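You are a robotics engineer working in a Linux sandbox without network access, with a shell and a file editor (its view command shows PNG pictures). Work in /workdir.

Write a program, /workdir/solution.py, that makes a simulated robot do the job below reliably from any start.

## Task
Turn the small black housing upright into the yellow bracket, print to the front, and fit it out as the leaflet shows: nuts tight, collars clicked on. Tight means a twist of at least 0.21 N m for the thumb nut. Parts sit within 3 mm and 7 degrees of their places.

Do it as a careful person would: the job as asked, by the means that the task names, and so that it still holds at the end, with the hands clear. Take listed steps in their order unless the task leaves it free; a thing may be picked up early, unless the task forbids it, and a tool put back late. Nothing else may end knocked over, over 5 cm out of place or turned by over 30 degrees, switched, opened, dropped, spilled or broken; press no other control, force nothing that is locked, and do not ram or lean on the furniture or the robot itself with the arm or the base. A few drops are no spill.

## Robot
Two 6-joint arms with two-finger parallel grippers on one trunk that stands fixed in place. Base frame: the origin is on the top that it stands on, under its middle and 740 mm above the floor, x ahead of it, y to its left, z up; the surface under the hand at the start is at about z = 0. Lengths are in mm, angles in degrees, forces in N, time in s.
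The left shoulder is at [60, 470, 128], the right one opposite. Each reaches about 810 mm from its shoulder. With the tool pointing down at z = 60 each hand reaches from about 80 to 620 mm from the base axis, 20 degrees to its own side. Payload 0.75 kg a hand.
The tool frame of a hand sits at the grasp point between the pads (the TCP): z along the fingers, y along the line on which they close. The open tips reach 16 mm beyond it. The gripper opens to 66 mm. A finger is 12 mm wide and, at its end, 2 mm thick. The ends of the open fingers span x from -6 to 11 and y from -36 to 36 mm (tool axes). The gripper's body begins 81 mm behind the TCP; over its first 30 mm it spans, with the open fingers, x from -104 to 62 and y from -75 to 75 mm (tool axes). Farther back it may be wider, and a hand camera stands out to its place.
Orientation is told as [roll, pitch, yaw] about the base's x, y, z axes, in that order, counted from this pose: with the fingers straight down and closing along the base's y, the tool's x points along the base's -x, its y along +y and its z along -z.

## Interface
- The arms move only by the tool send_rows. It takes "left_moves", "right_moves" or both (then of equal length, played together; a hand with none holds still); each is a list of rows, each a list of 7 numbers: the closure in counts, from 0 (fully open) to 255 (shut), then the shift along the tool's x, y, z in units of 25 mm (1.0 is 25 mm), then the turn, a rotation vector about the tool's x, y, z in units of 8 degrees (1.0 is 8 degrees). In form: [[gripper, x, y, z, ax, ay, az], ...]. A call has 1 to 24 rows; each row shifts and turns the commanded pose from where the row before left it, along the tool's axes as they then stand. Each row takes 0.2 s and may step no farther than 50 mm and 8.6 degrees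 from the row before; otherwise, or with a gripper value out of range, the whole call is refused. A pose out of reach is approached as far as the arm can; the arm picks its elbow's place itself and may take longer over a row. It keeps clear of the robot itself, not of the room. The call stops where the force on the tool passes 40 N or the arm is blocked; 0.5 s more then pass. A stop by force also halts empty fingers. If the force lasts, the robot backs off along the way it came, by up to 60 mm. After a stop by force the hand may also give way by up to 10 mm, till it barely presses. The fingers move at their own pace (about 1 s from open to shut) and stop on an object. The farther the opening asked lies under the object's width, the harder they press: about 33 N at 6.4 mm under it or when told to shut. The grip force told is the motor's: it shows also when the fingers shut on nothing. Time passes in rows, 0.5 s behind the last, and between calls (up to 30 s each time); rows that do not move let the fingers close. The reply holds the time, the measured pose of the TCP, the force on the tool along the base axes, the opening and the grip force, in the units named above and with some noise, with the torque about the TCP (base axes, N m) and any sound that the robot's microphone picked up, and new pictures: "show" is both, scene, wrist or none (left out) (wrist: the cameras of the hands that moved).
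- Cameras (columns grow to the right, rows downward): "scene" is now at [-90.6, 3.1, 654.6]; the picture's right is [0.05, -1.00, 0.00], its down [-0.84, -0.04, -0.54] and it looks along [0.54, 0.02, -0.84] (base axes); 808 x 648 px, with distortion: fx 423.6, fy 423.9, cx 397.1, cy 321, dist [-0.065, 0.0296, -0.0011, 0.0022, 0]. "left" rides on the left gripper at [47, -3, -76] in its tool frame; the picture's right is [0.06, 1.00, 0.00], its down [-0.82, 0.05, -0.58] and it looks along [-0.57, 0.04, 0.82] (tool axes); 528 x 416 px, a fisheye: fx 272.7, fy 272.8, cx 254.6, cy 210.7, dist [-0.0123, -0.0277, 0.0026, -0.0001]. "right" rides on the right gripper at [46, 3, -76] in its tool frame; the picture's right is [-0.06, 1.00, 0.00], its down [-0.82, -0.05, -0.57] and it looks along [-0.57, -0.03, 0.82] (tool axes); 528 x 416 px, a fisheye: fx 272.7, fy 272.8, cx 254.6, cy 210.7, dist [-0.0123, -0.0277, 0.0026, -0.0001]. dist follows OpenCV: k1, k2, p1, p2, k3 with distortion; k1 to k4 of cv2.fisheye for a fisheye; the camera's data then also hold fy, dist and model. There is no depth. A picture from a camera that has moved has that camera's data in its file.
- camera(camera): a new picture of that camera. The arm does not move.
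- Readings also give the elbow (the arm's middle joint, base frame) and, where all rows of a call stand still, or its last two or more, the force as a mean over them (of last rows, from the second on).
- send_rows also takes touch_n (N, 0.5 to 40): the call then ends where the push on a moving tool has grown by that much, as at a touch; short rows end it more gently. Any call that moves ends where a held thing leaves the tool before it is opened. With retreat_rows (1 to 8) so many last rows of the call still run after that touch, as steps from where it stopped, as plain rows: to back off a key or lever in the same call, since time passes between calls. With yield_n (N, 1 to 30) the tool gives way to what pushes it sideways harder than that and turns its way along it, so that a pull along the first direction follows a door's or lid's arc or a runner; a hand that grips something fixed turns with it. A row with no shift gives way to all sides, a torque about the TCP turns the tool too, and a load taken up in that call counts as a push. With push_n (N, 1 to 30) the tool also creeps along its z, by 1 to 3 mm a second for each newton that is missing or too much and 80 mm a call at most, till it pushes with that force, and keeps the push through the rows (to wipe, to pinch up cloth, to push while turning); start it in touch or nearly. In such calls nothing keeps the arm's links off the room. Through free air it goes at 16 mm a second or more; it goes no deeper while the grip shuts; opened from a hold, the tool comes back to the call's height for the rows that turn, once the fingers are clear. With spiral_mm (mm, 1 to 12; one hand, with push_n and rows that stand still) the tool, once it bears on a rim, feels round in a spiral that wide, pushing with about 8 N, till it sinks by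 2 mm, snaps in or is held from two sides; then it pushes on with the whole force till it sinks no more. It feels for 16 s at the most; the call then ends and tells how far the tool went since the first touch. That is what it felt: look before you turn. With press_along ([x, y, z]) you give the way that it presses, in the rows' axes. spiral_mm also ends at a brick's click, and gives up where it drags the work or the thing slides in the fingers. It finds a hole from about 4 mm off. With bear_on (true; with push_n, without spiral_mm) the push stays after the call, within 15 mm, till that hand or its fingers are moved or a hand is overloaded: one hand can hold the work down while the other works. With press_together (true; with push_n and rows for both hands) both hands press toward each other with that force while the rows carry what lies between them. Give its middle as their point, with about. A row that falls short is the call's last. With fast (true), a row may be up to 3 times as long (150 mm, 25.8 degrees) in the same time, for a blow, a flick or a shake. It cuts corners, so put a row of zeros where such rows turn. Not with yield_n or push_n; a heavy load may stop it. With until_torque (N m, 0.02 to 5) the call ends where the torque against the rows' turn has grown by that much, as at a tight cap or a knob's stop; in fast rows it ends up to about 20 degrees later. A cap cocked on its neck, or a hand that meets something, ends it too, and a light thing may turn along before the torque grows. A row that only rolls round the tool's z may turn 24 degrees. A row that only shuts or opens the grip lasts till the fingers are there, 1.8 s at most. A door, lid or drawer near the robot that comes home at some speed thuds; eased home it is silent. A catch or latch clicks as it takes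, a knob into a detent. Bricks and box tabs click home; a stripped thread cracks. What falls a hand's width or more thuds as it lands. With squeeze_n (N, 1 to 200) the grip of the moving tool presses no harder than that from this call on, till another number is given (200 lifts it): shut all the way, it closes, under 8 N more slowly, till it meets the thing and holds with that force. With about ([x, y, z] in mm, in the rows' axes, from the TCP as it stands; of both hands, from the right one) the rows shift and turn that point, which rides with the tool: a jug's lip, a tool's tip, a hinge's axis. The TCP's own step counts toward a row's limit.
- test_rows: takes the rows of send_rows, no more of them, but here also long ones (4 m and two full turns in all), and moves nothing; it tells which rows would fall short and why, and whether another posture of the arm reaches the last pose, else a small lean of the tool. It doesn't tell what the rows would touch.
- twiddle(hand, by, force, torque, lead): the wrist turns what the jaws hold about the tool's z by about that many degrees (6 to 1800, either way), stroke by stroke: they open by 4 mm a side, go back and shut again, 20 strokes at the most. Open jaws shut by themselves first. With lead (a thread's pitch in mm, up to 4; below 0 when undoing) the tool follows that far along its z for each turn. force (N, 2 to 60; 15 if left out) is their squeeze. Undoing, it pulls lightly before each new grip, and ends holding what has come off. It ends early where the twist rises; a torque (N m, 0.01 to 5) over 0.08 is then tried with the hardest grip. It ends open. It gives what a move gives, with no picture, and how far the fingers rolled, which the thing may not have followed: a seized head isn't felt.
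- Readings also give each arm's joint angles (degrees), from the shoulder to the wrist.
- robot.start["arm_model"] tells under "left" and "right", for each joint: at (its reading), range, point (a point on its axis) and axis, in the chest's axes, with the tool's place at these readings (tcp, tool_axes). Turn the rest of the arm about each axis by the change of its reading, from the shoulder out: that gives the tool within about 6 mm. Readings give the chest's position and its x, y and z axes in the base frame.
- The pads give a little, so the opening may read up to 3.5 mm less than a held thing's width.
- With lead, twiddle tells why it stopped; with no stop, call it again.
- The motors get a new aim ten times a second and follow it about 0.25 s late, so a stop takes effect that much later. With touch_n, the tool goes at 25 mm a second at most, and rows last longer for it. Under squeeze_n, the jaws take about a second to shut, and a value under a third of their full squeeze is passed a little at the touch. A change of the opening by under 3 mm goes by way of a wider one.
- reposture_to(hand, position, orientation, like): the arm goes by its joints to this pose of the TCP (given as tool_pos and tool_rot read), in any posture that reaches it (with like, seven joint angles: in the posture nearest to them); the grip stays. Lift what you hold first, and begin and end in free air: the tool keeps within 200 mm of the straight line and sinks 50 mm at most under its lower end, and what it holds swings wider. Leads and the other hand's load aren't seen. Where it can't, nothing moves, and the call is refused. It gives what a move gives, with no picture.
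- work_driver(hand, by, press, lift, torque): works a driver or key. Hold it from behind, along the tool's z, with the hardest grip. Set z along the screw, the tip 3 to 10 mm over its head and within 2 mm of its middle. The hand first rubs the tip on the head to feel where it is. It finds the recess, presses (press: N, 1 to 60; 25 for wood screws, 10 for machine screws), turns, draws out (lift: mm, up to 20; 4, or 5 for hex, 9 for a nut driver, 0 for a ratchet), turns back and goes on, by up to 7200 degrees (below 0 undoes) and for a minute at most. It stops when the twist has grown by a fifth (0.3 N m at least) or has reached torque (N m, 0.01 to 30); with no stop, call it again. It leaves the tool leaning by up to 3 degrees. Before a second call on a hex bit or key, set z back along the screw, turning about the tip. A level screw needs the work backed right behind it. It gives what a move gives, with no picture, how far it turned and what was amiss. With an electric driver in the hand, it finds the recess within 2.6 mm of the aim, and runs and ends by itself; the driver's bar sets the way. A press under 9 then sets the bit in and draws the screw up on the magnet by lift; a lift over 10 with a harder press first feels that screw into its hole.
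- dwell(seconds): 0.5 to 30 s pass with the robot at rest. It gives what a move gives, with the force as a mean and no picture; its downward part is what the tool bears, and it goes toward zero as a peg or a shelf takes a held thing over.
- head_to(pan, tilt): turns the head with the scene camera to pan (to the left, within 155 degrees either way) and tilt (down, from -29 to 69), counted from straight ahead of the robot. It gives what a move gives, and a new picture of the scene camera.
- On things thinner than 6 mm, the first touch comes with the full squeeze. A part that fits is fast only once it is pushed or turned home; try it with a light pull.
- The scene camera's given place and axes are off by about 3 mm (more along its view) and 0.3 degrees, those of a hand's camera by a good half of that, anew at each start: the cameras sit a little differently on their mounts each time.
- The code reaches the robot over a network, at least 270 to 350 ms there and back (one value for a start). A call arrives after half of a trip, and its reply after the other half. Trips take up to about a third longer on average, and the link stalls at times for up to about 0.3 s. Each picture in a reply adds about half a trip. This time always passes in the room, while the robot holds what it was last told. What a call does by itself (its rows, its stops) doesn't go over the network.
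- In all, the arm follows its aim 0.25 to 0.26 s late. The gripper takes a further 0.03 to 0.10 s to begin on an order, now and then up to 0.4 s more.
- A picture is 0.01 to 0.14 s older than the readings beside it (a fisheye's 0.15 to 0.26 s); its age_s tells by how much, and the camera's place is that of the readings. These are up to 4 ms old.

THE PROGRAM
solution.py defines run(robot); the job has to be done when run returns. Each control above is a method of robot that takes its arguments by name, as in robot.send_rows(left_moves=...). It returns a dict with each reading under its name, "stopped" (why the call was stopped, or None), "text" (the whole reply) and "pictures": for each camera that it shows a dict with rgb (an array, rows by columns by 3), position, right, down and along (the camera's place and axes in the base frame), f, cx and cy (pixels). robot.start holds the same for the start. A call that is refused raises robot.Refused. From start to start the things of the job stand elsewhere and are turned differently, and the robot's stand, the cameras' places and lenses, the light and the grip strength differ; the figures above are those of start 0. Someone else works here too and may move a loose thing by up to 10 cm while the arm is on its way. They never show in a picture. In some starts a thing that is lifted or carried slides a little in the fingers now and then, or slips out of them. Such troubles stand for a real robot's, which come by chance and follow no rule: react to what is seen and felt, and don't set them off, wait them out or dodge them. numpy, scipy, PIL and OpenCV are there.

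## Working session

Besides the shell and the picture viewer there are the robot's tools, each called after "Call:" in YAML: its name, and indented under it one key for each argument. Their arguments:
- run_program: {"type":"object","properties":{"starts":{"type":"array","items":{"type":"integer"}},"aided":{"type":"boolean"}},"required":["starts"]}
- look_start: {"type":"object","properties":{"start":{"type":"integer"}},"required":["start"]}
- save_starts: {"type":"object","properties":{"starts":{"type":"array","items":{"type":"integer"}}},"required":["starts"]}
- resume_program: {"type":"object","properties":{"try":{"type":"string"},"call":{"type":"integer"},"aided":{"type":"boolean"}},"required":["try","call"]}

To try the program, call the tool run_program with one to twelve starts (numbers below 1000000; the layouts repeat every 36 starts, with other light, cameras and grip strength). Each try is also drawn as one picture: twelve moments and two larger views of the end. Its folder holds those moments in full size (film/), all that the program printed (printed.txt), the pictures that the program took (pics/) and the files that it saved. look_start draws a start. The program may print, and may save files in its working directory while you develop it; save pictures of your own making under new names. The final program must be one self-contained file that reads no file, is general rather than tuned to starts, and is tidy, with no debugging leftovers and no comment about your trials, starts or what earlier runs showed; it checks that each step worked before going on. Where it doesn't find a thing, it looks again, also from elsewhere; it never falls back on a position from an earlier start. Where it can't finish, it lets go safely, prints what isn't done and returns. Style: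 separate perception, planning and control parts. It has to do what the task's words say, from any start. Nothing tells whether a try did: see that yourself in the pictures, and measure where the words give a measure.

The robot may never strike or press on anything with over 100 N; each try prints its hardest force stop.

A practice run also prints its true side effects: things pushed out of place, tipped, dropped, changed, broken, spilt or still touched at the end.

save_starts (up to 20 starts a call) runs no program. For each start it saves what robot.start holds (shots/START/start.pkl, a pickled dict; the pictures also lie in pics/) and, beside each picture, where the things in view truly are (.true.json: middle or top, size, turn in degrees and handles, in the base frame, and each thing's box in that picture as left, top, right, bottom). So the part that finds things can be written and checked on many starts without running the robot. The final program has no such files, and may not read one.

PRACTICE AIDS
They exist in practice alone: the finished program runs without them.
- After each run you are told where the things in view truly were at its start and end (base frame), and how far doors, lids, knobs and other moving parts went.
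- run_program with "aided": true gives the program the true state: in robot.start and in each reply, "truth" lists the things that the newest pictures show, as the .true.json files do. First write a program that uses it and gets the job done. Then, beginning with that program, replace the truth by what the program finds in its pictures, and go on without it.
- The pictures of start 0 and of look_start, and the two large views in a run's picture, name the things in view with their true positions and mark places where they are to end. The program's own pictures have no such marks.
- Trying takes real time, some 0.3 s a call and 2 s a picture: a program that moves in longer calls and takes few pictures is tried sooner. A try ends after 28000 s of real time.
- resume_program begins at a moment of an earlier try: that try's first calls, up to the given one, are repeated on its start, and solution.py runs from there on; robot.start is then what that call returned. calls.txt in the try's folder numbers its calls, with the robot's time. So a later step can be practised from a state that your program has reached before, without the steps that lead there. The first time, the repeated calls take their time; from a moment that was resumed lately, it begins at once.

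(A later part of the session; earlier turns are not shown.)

```bash
cd /workdir/dev; cat src/15_things.py src/47_bench.py
```

```text
# The bracket's frame: origin under its middle, FRONT toward -x. The housing's frame: origin in the
# middle of its underside, print toward -x, tall tower toward +y.
POCKET_FLOOR = 12.0
WALL_TOP = 52.0
PEDESTAL_TOP = 60.6
STUD_Y, STUD_TOP = 105.1, 89.6
TALL_MOUTH = np.array([0.0, 30.0, 174.0])
SHORT_MOUTH = np.array([0.0, -30.0, 118.8])
CLAMP_HOLE = 18.0
FINGER_TIP = 16.0
TIP = np.array([3.0, 0.0, FINGER_TIP])  # the middle between the finger tips, in the tool frame
FULL_OPENING = 66.0
CAMERA = np.array([47.0, 0.0, -76.0])  # roughly, in the tool frame
SIGHT = np.array([-0.38, 0.0, 0.92])   # a line of sight from there that passes well clear of the fingers


def bracket_shape():
    solids = [prism(rectangle(-50, 50, -135, 135), 2.5, 12.2, 'yellow')]
    for s in (-1, 1):
        solids += [prism(rectangle(-15.6, 15.6, s * 66, s * 122.1), 12.2, PEDESTAL_TOP, 'yellow'),
                   prism(rectangle(-24.4, 24.4, s * 52, s * 64.6), 12.2, WALL_TOP, 'yellow'),
                   prism(rectangle(s * 20.4, s * 24.4, -52, 52), 12.2, WALL_TOP - 0.1, 'yellow'),
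                   cylinder(3.65, PEDESTAL_TOP, STUD_TOP, 'steel', 'steel', y=s * STUD_Y)]
        for t in (-1, 1):
            solids += [spot(4.5, 12.2, 'steel', s * 120, t * 36.4),
                       prism(rectangle(t * 12, t * 15.7, s * 67.4, s * 78.2), PEDESTAL_TOP, 65, 'yellow')]
    return Shape(solids, 4)


def housing_shape():
    wide, thick = 49.5, 18.7
    belly = arc(wide - 5.5, 5.5, 5.5, 270, 360, 4) + rectangle(-wide, wide, 0, 84.3)[2:] + arc(35 - wide, 35, 35, 180, 270, 9)
    solids = [slab(belly, -thick, thick, 'black'),
              slab(rectangle(-63.5, 63.5, 39.8, 47.3), -8.5, 8.5, 'black'),
              slab(rectangle(-40.1, 38.9, 46, 78.8), -thick - 0.02, 0.1 - thick, 'orange', 'orange')]
    for _, y, z in (TALL_MOUTH, SHORT_MOUTH):
        solids += [prism(rounded(-18.4, 18.4, y - 19.7, y + 19.7, 2.5), 84.3, z - 14.7, 'black'),
                   cylinder(15.25, z - 14.7, z, 'black', y=y), spot(12.25, z, 'hole', y)]
    for s, z in ((1, 63), (1, 91), (1, 142), (-1, 63), (-1, 91)):
        solids.append(slab(rectangle(s * (wide - 1), s * (wide + 1.8), z - 6, z + 6), -7.3, 7.3, 'orange', 'orange'))
    return Shape(solids, 3)


def foot_plates(shoulders):
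    return Shape([prism(arc(x, y, 109.7, 22.5, 382.5, 8), 0, 10.4, 'black') for x, y, _ in shoulders], 6)


def robot_shape(shoulders):
    """The post of the scene camera and the feet of the arms."""
    solids = [cylinder(50, 0, 45, 'grey'), cylinder(42, 45, 85, 'grey'),
              Solid([(x, y, 85) for x, y in arc(-4, 0, 25, count=12)], [(x, y, 600) for x, y in arc(-131, 0, 25, count=12)], 'grey')]
    for x, y, _ in shoulders:
        solids += [cylinder(72, 10, 80, 'black', y=y, x=x), cylinder(58, 80, 160, 'black', y=y, x=x),
                   prism(rectangle(x - 240, x - 50, y - 52, y + 52), 0, 80, 'black')]
    return Shape(solids + foot_plates(shoulders).solids, 50)


def finger_shape(opening):
    """Both fingers in the tool frame."""
    solids = []
    for s in (-1, 1):
        def at(x, y, z):
            return x, s * (opening / 2 + y), z
        solids += [Solid([at(8.3, 0.5, FINGER_TIP), at(-1.7, 0.5, FINGER_TIP), at(-1.7, 2.2, FINGER_TIP), at(8.3, 2.2, FINGER_TIP)],
                         [at(20.3, 5, -45), at(-25, 7.3, -45), at(-25, 29.5, -45), at(20.3, 29.5, -45)], 'finger'),
                   prism(rectangle(-25, 25, s * (opening / 2 + 7.5), s * (opening / 2 + 45)), -75, -45, 'finger')]
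    return Shape(solids, 3)


def ring_shape(radius, height, bore, colour, inside):
    return Shape([cylinder(radius, 0, height, colour), spot(bore, height, inside)], 3)


STANDING, LYING, HEAD_DOWN = (0, 0, 0), (0, 90, 0), (0, 180, 0)


@dataclass(frozen=True, eq=False)
class Kind:
    """A sort of thing. Its frame has the origin in the middle of its underside."""
    name: str
    colour: str
    shape: Shape
    height: float
    radius: float              # of a circle round it, seen from above
    width: float = 0.0         # between the fingers
    grip: tuple = (0, 0, 0)    # the point that the finger tips go to
    round: bool = True
    rests: tuple = (STANDING,)  # the ways it may rest on the table, as turns from the way it is fitted
    depth_doubt: float = 1.2   # how well its size in a hand's picture tells its distance
    face: Shape = None         # the part of it that shows its colour, if not all of it does

    @property
    def middle(self):
        return self.height / 2 * UP

    def resting(self, rest, place=(0, 0)):
        """Its pose on the table, with its middle over a place."""
        rotation = turn(rest)
        lowest = 0.0 if rest == STANDING else min((solid.corners @ rotation[2]).min() for solid in self.shape.solids)
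        return pose([*(place[:2] - (rotation @ self.middle)[:2]), -lowest], rotation)


# The leaflet stands like a tent. Its frame: origin under the middle of its lower front edge, print toward -x.
LEAFLET = Kind('leaflet', 'paper', Shape([Solid([(x, y, 0) for x, y in rectangle(0, 193, -210, 210)],
                                                [(x, y, 265) for x, y in rectangle(132, 138, -210, 210)], 'white')], 10), 0, 230, round=False)
BRACKET = Kind('bracket', 'yellow', bracket_shape(), STUD_TOP, 144, round=False)
HOUSING = Kind('housing', 'black', housing_shape(), 174, 64, 41.5, (0, 30, 128), round=False,
               rests=(STANDING, LYING, (0, -90, 0), (-96.9, 0, 0), (103.8, 0, 0)))
CLAMP = Kind('toe clamp', 'grey', Shape([prism(rectangle(-34, 34, -11, 11), 0, 12, 'steel', 'shade'),
                                         spot(5.4, 12, 'hole', x=CLAMP_HOLE)], 2), 12, 36, 22, (16, 0, 4), round=False,
             face=Shape([prism(rectangle(-34, 34, -11, 11), 9, 12, 'steel')], 10))
NUT = Kind('thumb nut', 'yellow', Shape([cylinder(8, 0, 6, 'brass'), cylinder(14.6, 6, 16, 'brass'), spot(4.6, 16, 'thread')], 3, rough=0.4),
           16, 15, 30, (0, 0, 4), rests=(STANDING, LYING, HEAD_DOWN), depth_doubt=3.0)
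SPRING = Kind('spring', 'green', ring_shape(10.2, 45, 6.5, 'green', 'green side'), 45, 11, 21, (0, 0, 32), rests=(STANDING, LYING))
SLIDER = Kind('slider', 'grey', ring_shape(11, 14, 6, 'white', 'white side'), 14, 11, 22, (0, 0, 7.5), rests=(STANDING, LYING))
SPOUT = Kind('hose spout', 'grey', Shape([cylinder(11, 0, 14, 'grey'), cylinder(15.5, 14, 17, 'grey'), cylinder(10.2, 17, 50, 'grey'),
                                          spot(7, 50, 'hole')], 3, rough=0.2), 50, 16, 20, (0, 0, 30), rests=(STANDING, (0, 99.1, 0)))
COLLAR = Kind('collar', 'orange', Shape([Tube(20, 16, 0, 17, 'orange'), Tube(20, 11.55, 17, 20.5, 'orange')], 3), 20.5, 20, 40, (0, 0, 8),
              rests=(STANDING, LYING, HEAD_DOWN))
PARTS = (HOUSING, CLAMP, NUT, SPRING, SLIDER, SPOUT, COLLAR)


@dataclass(eq=False)
class Thing:
    kind: Kind
    pose: np.ndarray

    @property
    def body(self):
        return self.kind.shape, self.pose

    @property
    def middle(self):
        return carry(self.pose, self.kind.middle)

    @property
    def top(self):
        return max(carry(self.pose, solid.corners)[:, 2].max() for solid in self.kind.shape.solids)

    @property
    def spins_freely(self):
        """Whether it looks the same however it is turned on the table."""
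        return self.kind.round and abs(self.pose[2, 2]) > 0.9

    def resembles(self, other):
        """Whether another is of the same kind and at about the same place."""
        return self.kind is other.kind and np.linalg.norm(self.middle - other.middle) < 15

    def turned(self, angle):
        return Thing(self.kind, nudge(np.r_[0, 0, 0, angle * UP], self.middle) @ self.pose)


@dataclass(eq=False)
class Step:
    """One part to be fitted."""
    name: str
    kind: Kind
    place: np.ndarray     # the pose in which the hand leaves it, in the frame of its base
    entry: float          # how far above that it first meets what it goes into or onto
    within: float         # how near it has to get before the hand may let go
    base: str = ''        # the step whose part it goes into or onto, if not the bracket
    snug: bool = False    # whether it has so little play that it has to be tipped in
    point: tuple = (0, 0, 0)  # the point of the part that has to be lined up best
    pitches: dict = field(default_factory=lambda: FITTING_PITCH)
    aside: tuple = (0, 0, 0)  # how far the part keeps to the side, in its own frame, until it is nearly down
    sinks: float = 0.0        # how far it goes on down after the hand has left it


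def assembly_steps():
    """The leaflet's steps in their order."""
    sides = (('right', -1), ('left', 1))
    towers = (('short', SHORT_MOUTH), ('tall', TALL_MOUTH))
    steps = [Step('housing', HOUSING, pose(POCKET_FLOOR * UP), WALL_TOP - POCKET_FLOOR, 4, pitches={-10: 0, 0: 1, -20: 2, 10: 3, -30: 5})]
    steps += [Step(f'{name} toe clamp', CLAMP, pose([0, s * (STUD_Y - CLAMP_HOLE + 0.5), PEDESTAL_TOP], turn(90 * s * UP)),
                   STUD_TOP - PEDESTAL_TOP, 2, point=(CLAMP_HOLE, 0, 0), aside=(6, 0, 0)) for name, s in sides]
    steps += [Step(f'{name} thumb nut', NUT, pose([0, s * STUD_Y, STUD_TOP - 9.5]), 9.5, 3) for name, s in sides]
    steps += [Step('spring', SPRING, pose(TALL_MOUTH - 32 * UP), 32, 12, 'housing', snug=True, sinks=41.5),
              Step('slider', SLIDER, pose(TALL_MOUTH - 7.5 * UP), 7.5, 2, 'housing', snug=True, sinks=21.5)]
    steps += [Step(f'{name} spout', SPOUT, pose(mouth - 14 * UP), 14, 2, 'housing', snug=True) for name, mouth in towers]
    steps += [Step(f'{name} collar', COLLAR, pose(2 * UP), 48, 8, f'{name} spout', point=(0, 0, 17)) for name, _ in towers]
    return steps


class Bench:
    """What is known of the things on the table, and what is still to be done with them."""

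    def __init__(self, linkages):
        self.linkages = linkages
        self.robot = robot_shape([linkage.shoulder for linkage in linkages.values()])
        self.steps = assembly_steps()
        self.bracket = self.leaflet = None
        self.loose = []
        self.fitted = {}
        self.presumed = None  # a part that has left the hand near its place, but has not been seen there yet
        self.failed = []      # arms and tool poses that have led to trouble
        self.disproved = []   # parts that the scene camera showed, but a hand's camera did not
        self.lost = {}        # for a kind, where the last part that went missing was
        self.fallen = set()   # kinds of which a part may have fallen, and so may rest in any way

    @property
    def placed(self):
        return [thing for thing in (*self.fitted.values(), self.presumed) if thing]

    @property
    def to_do(self):
        return [step for step in self.steps if step.name not in self.fitted]

    def parts(self, kind):
        return [thing for thing in self.loose if thing.kind is kind]

    def lacks(self, kind):
        return len(self.parts(kind)) < sum(step.kind is kind for step in self.to_do)

    def clutter(self, *without):
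        return [thing.body for thing in self.loose + self.placed if thing not in without]

    def bodies(self, *without):
        return [(self.robot, pose())] + [thing.body for thing in (self.bracket, self.leaflet) if thing] + self.clutter(*without)

    def goal(self, step):
        return self.fitted.get(step.base, self.bracket).pose @ step.place

    def take_in(self, picture):
        """Finds the things in a scene picture; those that it cannot show stay where they were. Returns its top view."""
        view = TopView(picture, [(self.robot, pose()), *(thing.body for thing in self.placed)], self.disproved)
        if not self.bracket:
            self.bracket = find_bracket(view)
        if self.bracket:
            view.cover(self.bracket.body)
        self.leaflet, = view.find([LEAFLET], [self.leaflet] if self.leaflet else []) or [self.leaflet]
        if self.leaflet:
            view.cover(self.leaflet.body)
        for colour in ('black', 'orange', 'yellow', 'green', 'grey'):
            known = [thing for thing in self.loose if thing.kind.colour == colour]
            hidden = [thing for thing in known if view.visible_share(thing) < 0.8]
            for thing in hidden:
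                view.cover(thing.body)
            found = view.find([step.kind for step in self.to_do if step.kind.colour == colour], [thing for thing in known if thing not in hidden])
            self.loose = [thing for thing in self.loose if thing not in known] + found
            for thing in hidden:
                self.loose += [thing] * self.lacks(thing.kind)
            self.lost.update((thing.kind, thing.middle) for thing in known if not any(map(thing.resembles, self.loose)))
        return view

    def search_in(self, picture, own):
        """Takes in the missing parts that a hand's picture shows beyond doubt. Returns the top view of what it shows well."""
        view = TopView(picture, own)
        inner = cv2.erode(view.free, np.ones((27, 27)))
        for body in self.bodies():
            view.cover(body, margin=4)
        for kind in filter(self.lacks, PARTS):
            for thing in view.find([kind]):
                others = self.bodies() + own
                seen = by_edges(picture, silhouettes(picture, thing, others, kind.rests * (kind in self.fallen)), others, 5, 0.35)
                self.loose += [seen] if seen else []
        view.free *= inner
        return view

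    def disprove(self, thing):
        self.loose.remove(thing)
        self.disproved.append(thing)
        self.lost[thing.kind] = thing.middle

    def chooser(self, thing, more=()):
        return Chooser(self.linkages, self.bodies(thing) + list(more), thing.kind, self.failed)

    def plan(self, step):
        """The loose part that is easiest to bring to a step's place, and the transfers for it."""
        for _ in range(5):
            options = [(thing, self.chooser(thing).plan(thing.pose, self.goal(step), step.pitches, step.entry + 24))
                       for thing in self.parts(step.kind)]
            thing, plan = min((option for option in options if option[1]), default=(None, []), key=lambda option: total_effort(option[1]))
            if not plan or self.can_carry(thing, plan[0], step.entry + 24 if len(plan) == 1 else 26):
                break
            self.failed.append((plan[0].side, thing.pose @ plan[0].grasp))
        return thing, plan

    def can_carry(self, thing, transfer, lift):
        """Whether there is a route for a transfer."""
        around = Surroundings(self.linkages[transfer.side], self.bodies(thing), thing.kind.width, (thing.kind.shape, inverse(transfer.grasp)))
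        return bool(plan_route(around, shifted(thing.pose @ transfer.grasp, 30 * UP), shifted(transfer.goal @ transfer.grasp, lift * UP)))

    def plan_clearing(self):
        """A part that the upright housing would put out of reach, and a transfer that takes it elsewhere first."""
        housing = [(HOUSING.shape, self.goal(self.steps[0]))]
        for thing in self.loose:
            chooser = self.chooser(thing, housing)
            if thing.kind is not HOUSING and thing.pose[2, 2] > 0.9 and chooser.easiest(thing.pose, ANY_PITCH)[0] > 40:
                side = self.chooser(thing).easiest(thing.pose, ANY_PITCH)[1]
                for spot in chooser.spots([thing.pose], (side, side)):
                    for stop in chooser.stops(spot, STANDING):
                        if chooser.easiest(stop, ANY_PITCH)[0] < 12 and (transfer := self.chooser(thing).best(thing.pose, stop, ANY_PITCH, 30)):
                            return thing, transfer
        return None, None

    def opening_for(self, side, thing, tool):
        """How wide the fingers can be to come down around a thing."""
        for opening in thing.kind.width + np.array([20, 14, 8]):
            if Surroundings(self.linkages[side], self.bodies(thing), opening).clearance(tool, enough=4, table=False) > 2.5:
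                break
        return opening

    def plan_turning(self, nut, grip):
        """The arm that is to turn a nut, the nearer one if it can, with the tool pose at which a stroke begins and its length."""
        outward = unit((grip - self.bracket.middle) * [1, 1, 0])
        for side in sorted(self.linkages, key=lambda side: -self.linkages[side].shoulder @ outward):
            start, stroke = plan_strokes(Surroundings(self.linkages[side], self.bodies(nut), NUT.width + 10), grip, outward)
            if stroke > 20:
                return side, start, stroke
        return None, None, 0.0

    def views_of(self, target):
        """Arms and tool poses from which a hand's camera sees a point, the steepest first."""
        bodies = self.bodies()
        around = {side: Surroundings(linkage, bodies, FULL_OPENING) for side, linkage in self.linkages.items()}
        for pitch, yaw, side in itertools.product((15, -10, 35, -30), (0, 45, -45, 90, -90, 135, -135, 180), around):
            view = pointing(target, yaw, pitch, CAMERA + 200 * SIGHT)
            eye = carry(view, CAMERA)
            if (around[side].linkage.posture(view).slack > 8 and around[side].clearance(view) > 20
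                    and around[side].room(np.linspace(eye, target, 16)[:-3]).min() > 5):
                yield side, view

    def hiding_places(self, view):
        """Points of the table that a top view does not show."""
        grid = np.array([(x, y, 10.0) for x in range(-120, 640, 20) for y in range(-540, 541, 20)])
        return grid[~view.shows(grid) & (Surroundings(None, self.bodies(), 0).room(grid) > 12)]

    def likeliest(self, places, kind):
        """Where to look first for a missing part: amid many hiding places, and near where it was lost."""
        crowd = (np.linalg.norm(places[:, None] - places, axis=2) < 70).sum(1)
        return places[np.argmax(np.minimum(crowd, 20) - 0.05 * np.linalg.norm(places - self.lost.get(kind, self.bracket.middle), axis=1))]


def parking_pose(linkage):
    """Out of the scene camera's and the other arm's way."""
    return pose(linkage.shoulder + [240, 0, 130], DOWN)


def calibration_views(surroundings, bracket):
    """Tool poses from which the hand's camera sees the bracket in different ways."""
    shoulder = surroundings.linkage.shoulder
    side, ahead = np.sign(shoulder[1]), heading(bracket.middle - shoulder)
    for yaw, pitch, back, along in ((0, -20, 170, 30), (55, -15, 120, 60), (-40, -35, 110, 0), (0, 0, 100, 80),
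                                    (-60, 0, 110, 90), (30, -30, 150, 30), (-20, -25, 130, 70), (20, -10, 140, 90)):
        view = pointing(carry(bracket.pose, [0, along * side, 50]), ahead + yaw * side, pitch, TIP + [0, 0, back])
        if surroundings.linkage.posture(view).slack > 5 and surroundings.clearance(view) > 30:
            yield view
```

```bash
cd /workdir/runs; grep -n "TASK" 025_start74/log.txt | cut -c1-100; ls 026_start74 026_start74/film; head -5 026_start74/calls.txt; wc -l 026_start74/calls.txt 025_start74/calls.txt; cat 026_start74/printed.txt | head
```

```text
1:[0] TASK find the bracket t 0.0 cpu 1
21:[4] TASK calibrate the left arm t 13.5 cpu 9
26:[16] TASK calibrate the right arm t 34.4 cpu 12
31:[29] TASK take stock t 58.4 cpu 14
32:[29] TASK fit the housing t 58.4 cpu 14
84:[86] TASK fit the right toe clamp t 221.0 cpu 89
130:[132] TASK fit the left toe clamp t 338.0 cpu 137
180:[189] TASK fit the right thumb nut t 453.0 cpu 158
209:[219] TASK tighten the right thumb nut t 497.7 cpu 166
240:[266] TASK fit the left thumb nut t 601.5 cpu 168
275:[301] TASK tighten the left thumb nut t 657.8 cpu 179
327:[393] TASK fit the spring t 857.2 cpu 185
369:[430] TASK fit the slider t 913.4 cpu 193
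403:[469] TASK fit the short spout t 981.7 cpu 205
436:[505] TASK fit the tall spout t 1042.5 cpu 215
469:[540] TASK fit the short collar t 1097.8 cpu 222
512:[576] TASK fit the tall collar t 1152.8 cpu 230
026_start74:
calls.pkl
calls.txt
film
film.png
log.txt
pics
printed.txt
solution.py

026_start74/film:
00_0s.png
01_30s.png
02_98s.png
03_132s.png
04_167s.png
05_214s.png
06_325s.png
07_423s.png
08_525s.png
09_647s.png
10_842s.png
11_988s.png
1 0.3 s camera
2 10.8 s send_rows
3 13.4 s send_rows
4 13.7 s camera
5 18.9 s send_rows
  490 026_start74/calls.txt
  616 025_start74/calls.txt
 1106 total
 arm was stopped on its way' if path else 'there is no clear route')
<run_path>.Trouble: the arm was stopped on its way
```

```bash
cd /workdir/dev; cat src/25_locate.py src/27_survey.py
```

```text
def fit_resting(picture, thing, others, search):
    """Fits a thing that rests on the table; its height is left a little free, for the camera's is not sure."""
    spread = [1 + search / 4, 1 + search / 4, 1.5, 0.3, 0.3, 0.01 if thing.spins_freely else 3.0]
    return fit_edges(picture, [thing.body], others, thing.middle, spread, search, depth_doubt=1.5 * thing.kind.depth_doubt)


def fit_held(picture, kind, in_hand, others):
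    """The pose in the hand of a thing that may have slid down or turned about the fingers' line, and its score."""
    axes = np.kron(np.eye(2), picture.tool[:3, :3])
    snug, turned = (axes @ np.diag(spread) ** 2 @ axes.T for spread in ([0.8, 0.3, 0.7, 0.5, 1.5, 0.5], [2, 0.4, 3, 0.7, 6, 0.7]))
    slid = snug + np.diag([0, 0, 2.5, 0, 0, 0]) ** 2
    trials = [(0.0, 0, 0, snug)] + [(0.03 + 0.004 * slide, slide, 0, slid) for slide in (3, 7, 11, 15)]
    trials += [(0.1 + 0.004 * slide + 0.002 * abs(angle), slide, angle, turned)
               for slide in (0, 8) for angle in (0, 10, -10, 20, -20, 32, -32, 45, -45)]
    best = (-np.inf, in_hand, 0.0)
    for oddness, slide, angle, doubt in trials:
        if best[0] > (0.6 if doubt is turned else 0.82):
            break
        start = shifted(picture.tool @ nudge(np.r_[0, 0, 0, 0, angle, 0], TIP / 2) @ in_hand, -slide * UP)
        fit = fit_edges(picture, [(kind.shape, start)], others, carry(picture.tool, TIP / 2), doubt,
                        search=12 if doubt is turned else 5, depth_doubt=kind.depth_doubt)
        strain = np.sqrt(fit.step @ np.linalg.solve(doubt, fit.step))
        best = max(best, (fit.score - oddness - 0.04 * max(0, strain - 1), inverse(picture.tool) @ fit.motion @ start, fit.score),
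                   key=lambda trial: trial[0])
    return best[1:]


def fit_fingers(picture, opening, doubt):
    """Fits the open fingers in a picture whose pose is given in the tool frame."""
    fingers, best = [(finger_shape(opening), pose())], None
    starts = itertools.product((0, -3, 3), repeat=3) if doubt[1, 1] > 1 else [(0, 0, 0)]
    for start in sorted(starts, key=np.linalg.norm):
        fit = fit_edges(picture, fingers, [], TIP, doubt, clear=0, start=np.r_[start, 0, 0, 0])
        best = fit if best is None or fit.score > best.score else best
        if best.score > 0.75:
            break
    return best


def correct_scene_camera(picture, shoulders):
    """Corrects the scene camera's pose by the arms' foot plates in its picture."""
    fit = fit_edges(picture, [(foot_plates(shoulders), pose())], [(robot_shape(shoulders), pose([0, 0, -0.1]))], picture.pose[:3, 3],
                    [3, 3, 5, 0.3, 0.3, 0.3], search=8)
    if fit.score > 0.5:
        picture.pose = inverse(fit.motion) @ picture.pose


def fit_seat(picture, base, seat, others):
    """Fits the part of a thing around a point at which another is to go in or on."""
    return fit_edges(picture, [(base.kind.shape.around(seat, 38), base.pose)], others, carry(base.pose, seat),
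                     [1.5, 1.5, 0.3, 0.1, 0.1, 0.01 if base.spins_freely else 0.7], search=6, reaches=(3, 2.5, 2))


def ramp(values, low, high):
    return np.clip((values - low) / (high - low), 0, 1)


class TopView:
    """A picture laid onto the table's plane, in which each thing shows as its shadow from the camera.

    Colours are judged against the table's own, which takes out the light and the shade.
    """
    CELL = 1.5
    CORNER, SIZE = np.array([-150.0, -600.0]), np.array([580, 800])

    def __init__(self, picture, fixed, disproved=()):
        self.picture, self.eye, self.disproved = picture, picture.pose[:3, 3], disproved
        places = self.CORNER + self.CELL * np.moveaxis(np.indices(self.SIZE), 0, -1)
        pixels = picture.project(np.dstack([places, np.zeros(self.SIZE)]))
        self.free = np.float32(picture.shows(pixels) & (np.linalg.norm(places - self.eye[:2], axis=-1) < 3 * self.eye[2]))
        for body in fixed:
            self.cover(body)
        rgb = picture.sample(picture.smooth, pixels)
        bare = (self.free > 0) & (np.abs(places - [280, 0]) < [240, 440]).all(-1)
        self.table = np.median(rgb[bare] if bare.any() else rgb.reshape(-1, 3), 0)
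        self.colours = self.classify(rgb)
        self.colours['paper'] = cv2.morphologyEx(self.colours['white'], cv2.MORPH_CLOSE, np.ones((41, 41)))

    def classify(self, rgb):
        """For each colour, how surely the samples have it."""
        r, g, b = np.moveaxis(np.log((rgb + 8) / (self.table + 8)), -1, 0)
        light, red, blue = (r + g + b) / 3, r - g, b - (r + g) / 2
        orange, green = ramp(red + 0.15 * blue, 0.15, 0.3), ramp(-red, 0.25, 0.45)
        grey = ramp(blue, 0.05, 0.12) * (1 - green)
        return {'orange': orange, 'green': green, 'yellow': ramp(-blue, 0.25, 0.45) * (1 - orange), 'grey': grey,
                'white': grey * ramp(light, -0.05, 0.1), 'black': np.maximum(ramp(-light, 0.6, 0.85) * (1 - green), orange)}

    def shadow(self, body):
        """The outlines of a body's solids, in cells."""
        shape, frame = body
        for solid in shape.solids:
            corners = carry(frame, solid.corners) - self.eye
            flat = self.eye[:2] + corners[:, :2] * self.eye[2] / np.maximum(-corners[:, 2:], 0.06 * self.eye[2])
            yield ((flat - self.CORNER) / self.CELL)[:, ::-1]

    @staticmethod
    def paint(image, outlines, value, margin=0):
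        for outline in outlines:
            hull = cv2.convexHull(np.int32(outline * 16))
            cv2.fillConvexPoly(image, hull, value, cv2.LINE_8, 4)
            if margin:
                cv2.polylines(image, [hull], True, value, 2 * margin, cv2.LINE_8, 4)

    def cover(self, body, margin=3):
        """Leaves what a body hides out of the search."""
        self.paint(self.free, self.shadow(body), 0, margin)

    def shows(self, points):
        cells = np.clip((points[:, :2] - self.CORNER) / self.CELL, 0, self.SIZE - 1).astype(int)
        return self.free[cells[:, 0], cells[:, 1]] > 0

    def visible_share(self, thing):
        inside = np.zeros_like(self.free)
        self.paint(inside, self.shadow(thing.body), 1)
        return (inside * self.free).sum() / max(inside.sum(), 1)

    @staticmethod
    def _window(image, corner, size):
        return cv2.warpAffine(image, np.float32([[1, 0, -corner[0]], [0, 1, -corner[1]]]), tuple(size), flags=cv2.INTER_NEAREST)

    def match(self, thing, reach):
        """Shifts a thing by up to `reach` onto a patch of its colour. Returns how well the two agree, and the thing."""
        outlines = list(self.shadow((thing.kind.face or thing.kind.shape, thing.pose)))
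        corners = np.clip(np.vstack(outlines), -40, self.SIZE[::-1] + 40)
        rim, reach = int(np.clip(0.15 * np.ptp(corners, axis=0).min(), 4, 10)), int(reach / self.CELL)
        low = np.floor(corners.min(0)).astype(int) - rim
        size = np.ceil(corners.max(0)).astype(int) + rim - low
        inside = np.zeros(size[::-1], np.float32)
        self.paint(inside, [outline - low for outline in outlines], 1)
        around = cv2.dilate(inside, np.ones((2 * rim + 1,) * 2)) - inside
        free = self._window(self.free, low - reach, size + 2 * reach)
        colour = self._window(self.colours[thing.kind.colour], low - reach, size + 2 * reach) * free
        common = cv2.matchTemplate(colour, inside, cv2.TM_CCORR)
        union = cv2.matchTemplate(0.25 + 0.75 * free, inside, cv2.TM_CCORR) + cv2.matchTemplate(colour + 0.12 * (1 - free), around, cv2.TM_CCORR)
        score = common / (union + 1)
        best = np.unravel_index(np.argmax(score), score.shape)
        shift = (np.array(best) - reach) * self.CELL * max(0.2, 1 - thing.middle[2] / self.eye[2])
        return float(score[best]), Thing(thing.kind, shifted(thing.pose, [*shift, 0]))

    def settle(self, thing, reach, turns=(0,)):
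        """The place and turn near a thing's that match best, found first roughly and then finely."""
        for angles in (turns, (0, -3, 3, -6, 6), (0, -1.5, 1.5)):
            score, thing = max((self.match(thing.turned(angle), reach) for angle in ((0,) if thing.spins_freely else angles)),
                               key=lambda trial: trial[0])
            reach = 6 + thing.kind.radius / 8
        if thing.kind is CLAMP:
            thing = min(thing, thing.turned(180), key=self._light_at_hole)
        return score, thing

    def _light_at_hole(self, clamp):
        points = carry(clamp.pose, [(x, y, CLAMP.height) for x, y in arc(CLAMP_HOLE, 0, 2.5, count=8)])
        return self.picture.sample(self.picture.smooth, self.picture.project(points)[None]).mean()

    def patches(self, colour, radius):
        """Middle and half the extent of each patch of a colour that suits a thing's radius, the largest first."""
        mask = cv2.morphologyEx(np.uint8(self.colours[colour] * self.free > 0.5), cv2.MORPH_OPEN, np.ones((3, 3)))
        _, _, stats, middles = cv2.connectedComponentsWithStats(mask)
        extents, areas = self.CELL * stats[:, 2:4].max(1) / 2, self.CELL ** 2 * stats[:, 4]
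        whole = (stats[:, :2] > 0).all(1) & (stats[:, :2] + stats[:, 2:4] < self.SIZE[::-1]).all(1) | (colour == 'paper')
        return [(tuple(self.CORNER + self.CELL * middles[n, ::-1]), extents[n]) for n in 1 + np.argsort(-areas[1:])
                if whole[n] and areas[n] > 0.7 * radius ** 2 and extents[n] < 50 + 3 * radius]

    def explain(self, kinds, place, extent):
        """The thing that best explains a patch, and its score. A part is more likely standing, as it was laid out."""
        options = []
        for kind in kinds:
            for rest in (rest for rest in kind.rests if rest != HEAD_DOWN):
                height = Thing(kind, kind.resting(rest)).middle[2]
                under = place + (self.eye[:2] - place) * height / max(self.eye[2], 2 * height)
                turns = range(-45, 46, 15) if kind in (BRACKET, LEAFLET) else range(0, 360, 15)
                score, thing = self.settle(Thing(kind, kind.resting(rest, under)), 8 + 0.6 * extent, turns)
                score -= (0.15 if kind.height < 25 else 0.05) * (kind.round and rest != STANDING)
                options.append((score - 0.25 * sum(thing.resembles(other) for other in self.disproved), thing))
        return max(options, key=lambda option: option[0])

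    def find(self, wanted, known=()):
        """At most the things that `wanted` lists by their kinds, which have one colour. Known things are tried first."""
        wanted, found, trials = list(wanted), [], {}

        def accept(options, least):
            for score, thing in sorted(options, key=lambda option: -option[0]):
                if score > least and thing.kind in wanted:
                    wanted.remove(thing.kind)
                    found.append(thing)
                    self.cover(thing.body, margin=2)

        accept([self.settle(thing, 10) for thing in known], 0.65)
        while wanted and (fresh := [patch for patch in self.patches(wanted[0].colour, min(kind.radius for kind in wanted))
                                    if patch[0] not in trials]):
            score, thing = trials[fresh[0][0]] = self.explain(set(wanted), *fresh[0])
            log('   patch', np.array(fresh[0][0]), thing.kind.name, round(score, 2))
            if score > 0.6:
                self.cover(thing.body, margin=2)
            if score > 0.8 and len(wanted) == 1:
                break
        accept(trials.values(), 0.55)
        return found


def find_bracket(view):
    for bracket in view.find([BRACKET]):
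        fit = fit_edges(view.picture, [bracket.body], [], bracket.pose[:3, 3], [10, 10, 0.01, 0.01, 0.01, 3], reaches=(4, 3, 2, 1.5))
        return Thing(BRACKET, fit.motion @ bracket.pose)
    return None


def silhouettes(picture, thing, others, rests):
    """The poses near a thing's, resting as it does or in the other ways, that suit a patch of its colour about equally well."""
    kind, view = thing.kind, TopView(picture, others)
    trials = [view.settle(thing, 40, range(-45, 46, 15))]
    trials += [view.settle(Thing(kind, kind.resting(rest, trials[0][1].middle)), 20, range(0, 360, 15)) for rest in rests]
    log('   silhouettes', [round(score, 2) for score, _ in trials])
    return [guess for score, guess in trials if score > max(0.5, max(trial[0] for trial in trials) - 0.15)]


def by_edges(picture, guesses, others, search, least):
    """The guess at a resting thing whose edges a picture shows best, fitted to them; None if no score is over `least`."""
    fits = [(fit_resting(picture, guess, others, search), guess) for guess in guesses]
    log('   edges', [(round(fit.score, 2), fit.count, fit.step) for fit, _ in fits])
    fit, guess = max(fits, key=lambda pair: pair[0].score, default=(None, None))
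    return Thing(guess.kind, fit.motion @ guess.pose) if fit and fit.score > least else None


def locate(picture, thing, others, any_rest):
    """Where a hand's picture shows a thing that was thought to rest near a pose, or None.

    Its colour tells roughly where it is, its edges tell exactly, and also which way up if that is in doubt.
    Where the light tints it like the table, the edges have to do alone.
    """
    rests = thing.kind.rests
    if thing.kind is HOUSING:
        return by_edges(picture, [thing], others, 18, 0.4)
    return (by_edges(picture, silhouettes(picture, thing, others, rests * any_rest), others, 5, 0.25)
            or by_edges(picture, [thing], others, 24, 0.42)
            or by_edges(picture, silhouettes(picture, thing, others, rests), others, 5, 0.42))


def shows_in_bore(picture, kind, mouth):
    """Whether the spring or the slider is seen down in a tower."""
    def colours(radii):
        points = [mouth + [x, y, 0] for radius in radii for x, y in arc(0, 0, radius)]
        return picture.sample(picture.smooth, picture.project(points)[None])[0] + 8

    inside, rim = colours((3, 5, 7, 9)), np.median(colours((13, 14)), 0)
    if kind is SPRING:
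        return np.percentile(inside[:, 1] / inside[:, 0], 75) > 1.25 * rim[1] / rim[0]
    return np.percentile(inside.sum(1), 85) > 1.4 * rim.sum()


def find_in_place(picture, thing, others):
    """A fitted part as a picture shows it, or None if it is not where it belongs."""
    fit = fit_edges(picture, [thing.body], others, thing.middle, [1.5, 1.5, 1, 0.7, 0.7, 0.01 if thing.spins_freely else 1.5],
                    search=5, depth_doubt=thing.kind.depth_doubt)
    log('   in place', round(fit.score, 2), fit.count, fit.step)
    seated = fit.score > 0.35 and np.linalg.norm(fit.step[:3]) < 4.5 and np.linalg.norm(fit.step[3:]) < 6
    return Thing(thing.kind, shifted(thing.pose, fit.step[:3] * [1, 1, 0])) if seated else None
```

View /workdir/runs/026_start74/film.png

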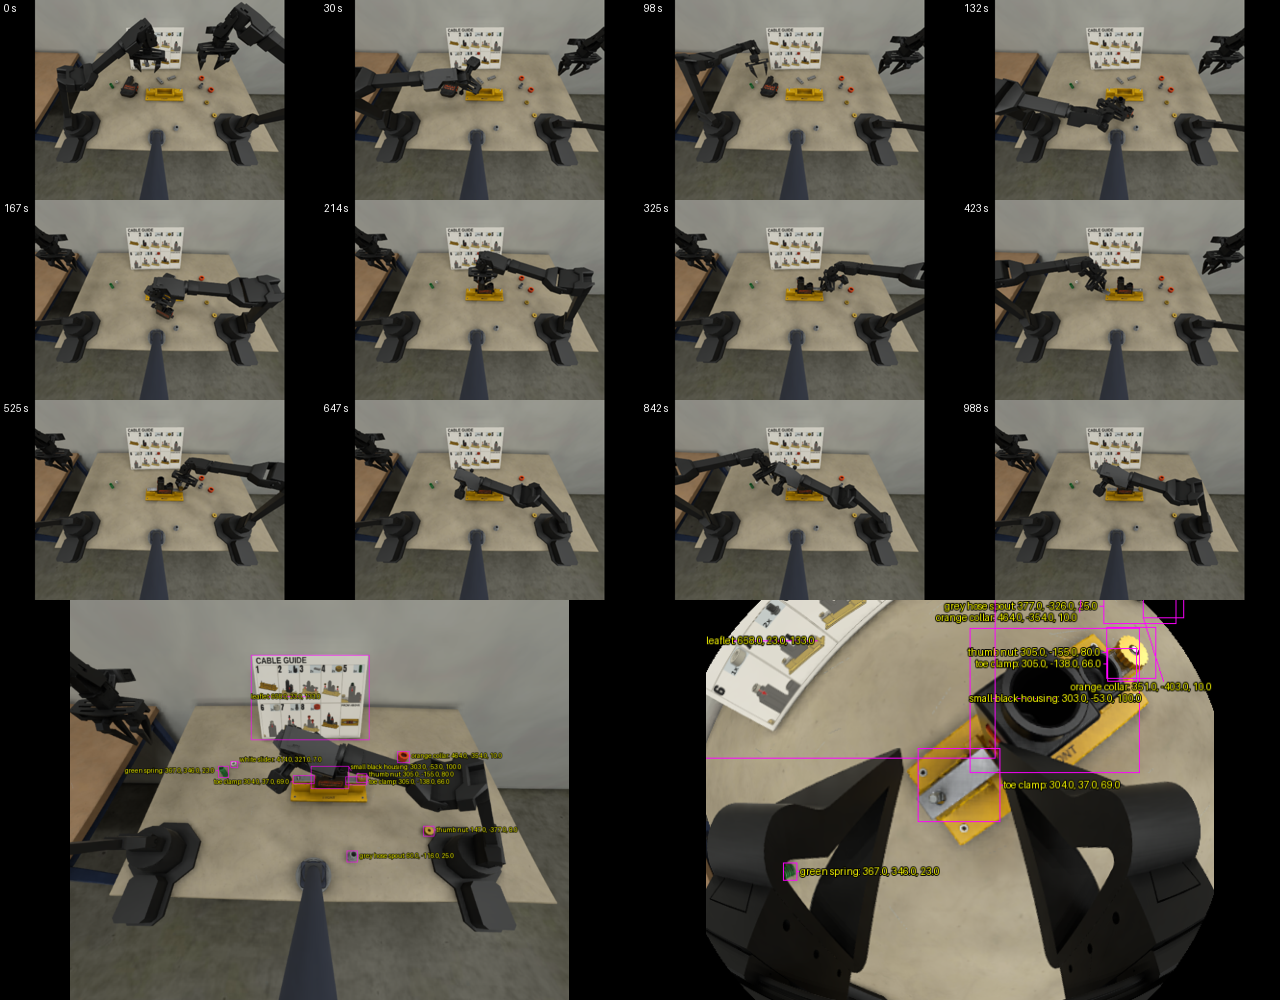

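```bash
cd /workdir/runs; for d in 025_start73 025_start74 025_start75 025_start98 024_*; do echo $d; grep -E "strokes|tighten [0-9-]|TIGHT|stroke " $d/log.txt | awk '/strokes/{printf "\n  %s %s:", $3,$4} /stroke /{n=split($0,a," "); s=$0; sub(/\[[^]]*\] stroke /,"",s); gsub(/\[[^]]*\]/,"",s); split(s,b," "); printf " %s", b[4]} /tighten [0-9-]/{printf " (%s)", $3} /TIGHT/{printf " => %s %s", substr($3,1,4), substr($4,1,4)}'; echo; done
```

```text
025_start73

  right 168.0: 0.01 0.05 0.08 0.03 -0.01 0.02 0.03 0.05 0.03 0.04 0.05 0.06 0.24 -0.28 (0.18) (0.07) (0.03) (0.19) (0.16) (0.28) (0.3) (0.21) (0.48) => 0.48 2196
  left 78.0: 0.1 0.09 0.06 0.06 0.12 0.08 0.07 0.1 0.12 0.09 0.14 0.06 0.08 0.09 0.06 0.1 0.09 0.11 0.08 0.06 0.08 0.06 0.04 0.1 0.1 0.06 0.09 0.08 0.2 -0.26 (0.28) (0.32) (0.26) (0.22) (0.21) (0.2) (0.13) => 0.32 2284
025_start74

  right 168.0: -0.01 0.03 -0.0 0.03 0.06 0.02 0.08 0.01 0.03 0.01 0.03 0.04 -0.17 (0.24) (0.29) (0.33) (0.32) (0.23) (0.23) (0.17) => 0.32 2181
  left 78.0: 0.13 0.11 0.13 0.08 0.14 0.17 0.11 0.08 0.06 0.14 0.11 0.12 0.12 0.06 0.12 0.09 0.1 0.11 0.11 0.06 0.14 0.12 0.09 0.11 0.06 0.02 -0.02
  left 78.0: 0.14 0.11 -0.14 (0.21) (0.2) (0.27) (0.29) (0.38) => 0.38 212.
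025_start75

  right 168.0: 0.01 0.04 0.02 0.05 0.02 0.02 0.04 0.01 0.02 0.04 0.03 0.04 -0.23 (0.24) (0.32) (0.31) (0.27) (0.3) (0.26) (0.19) (0.11) => 0.32 2182
  left 72.0: 0.09 0.02 0.07 0.09 0.11 0.07 0.1 0.07 0.13 0.12 -0.0 0.09 0.05 0.13 0.08 0.06 0.02 0.1 0.09 0.09 0.09 0.09 0.1 0.12 0.06 0.06 0.08 0.1 0.06 0.12 -0.13 (0.11) (0.16) (0.21) (0.22) (0.2) (0.15) (0.13) (0.23) (0.33) (0.35) (0.45) => 0.44 2218
025_start98

024_start36

024_start40

024_start57

024_start62
```

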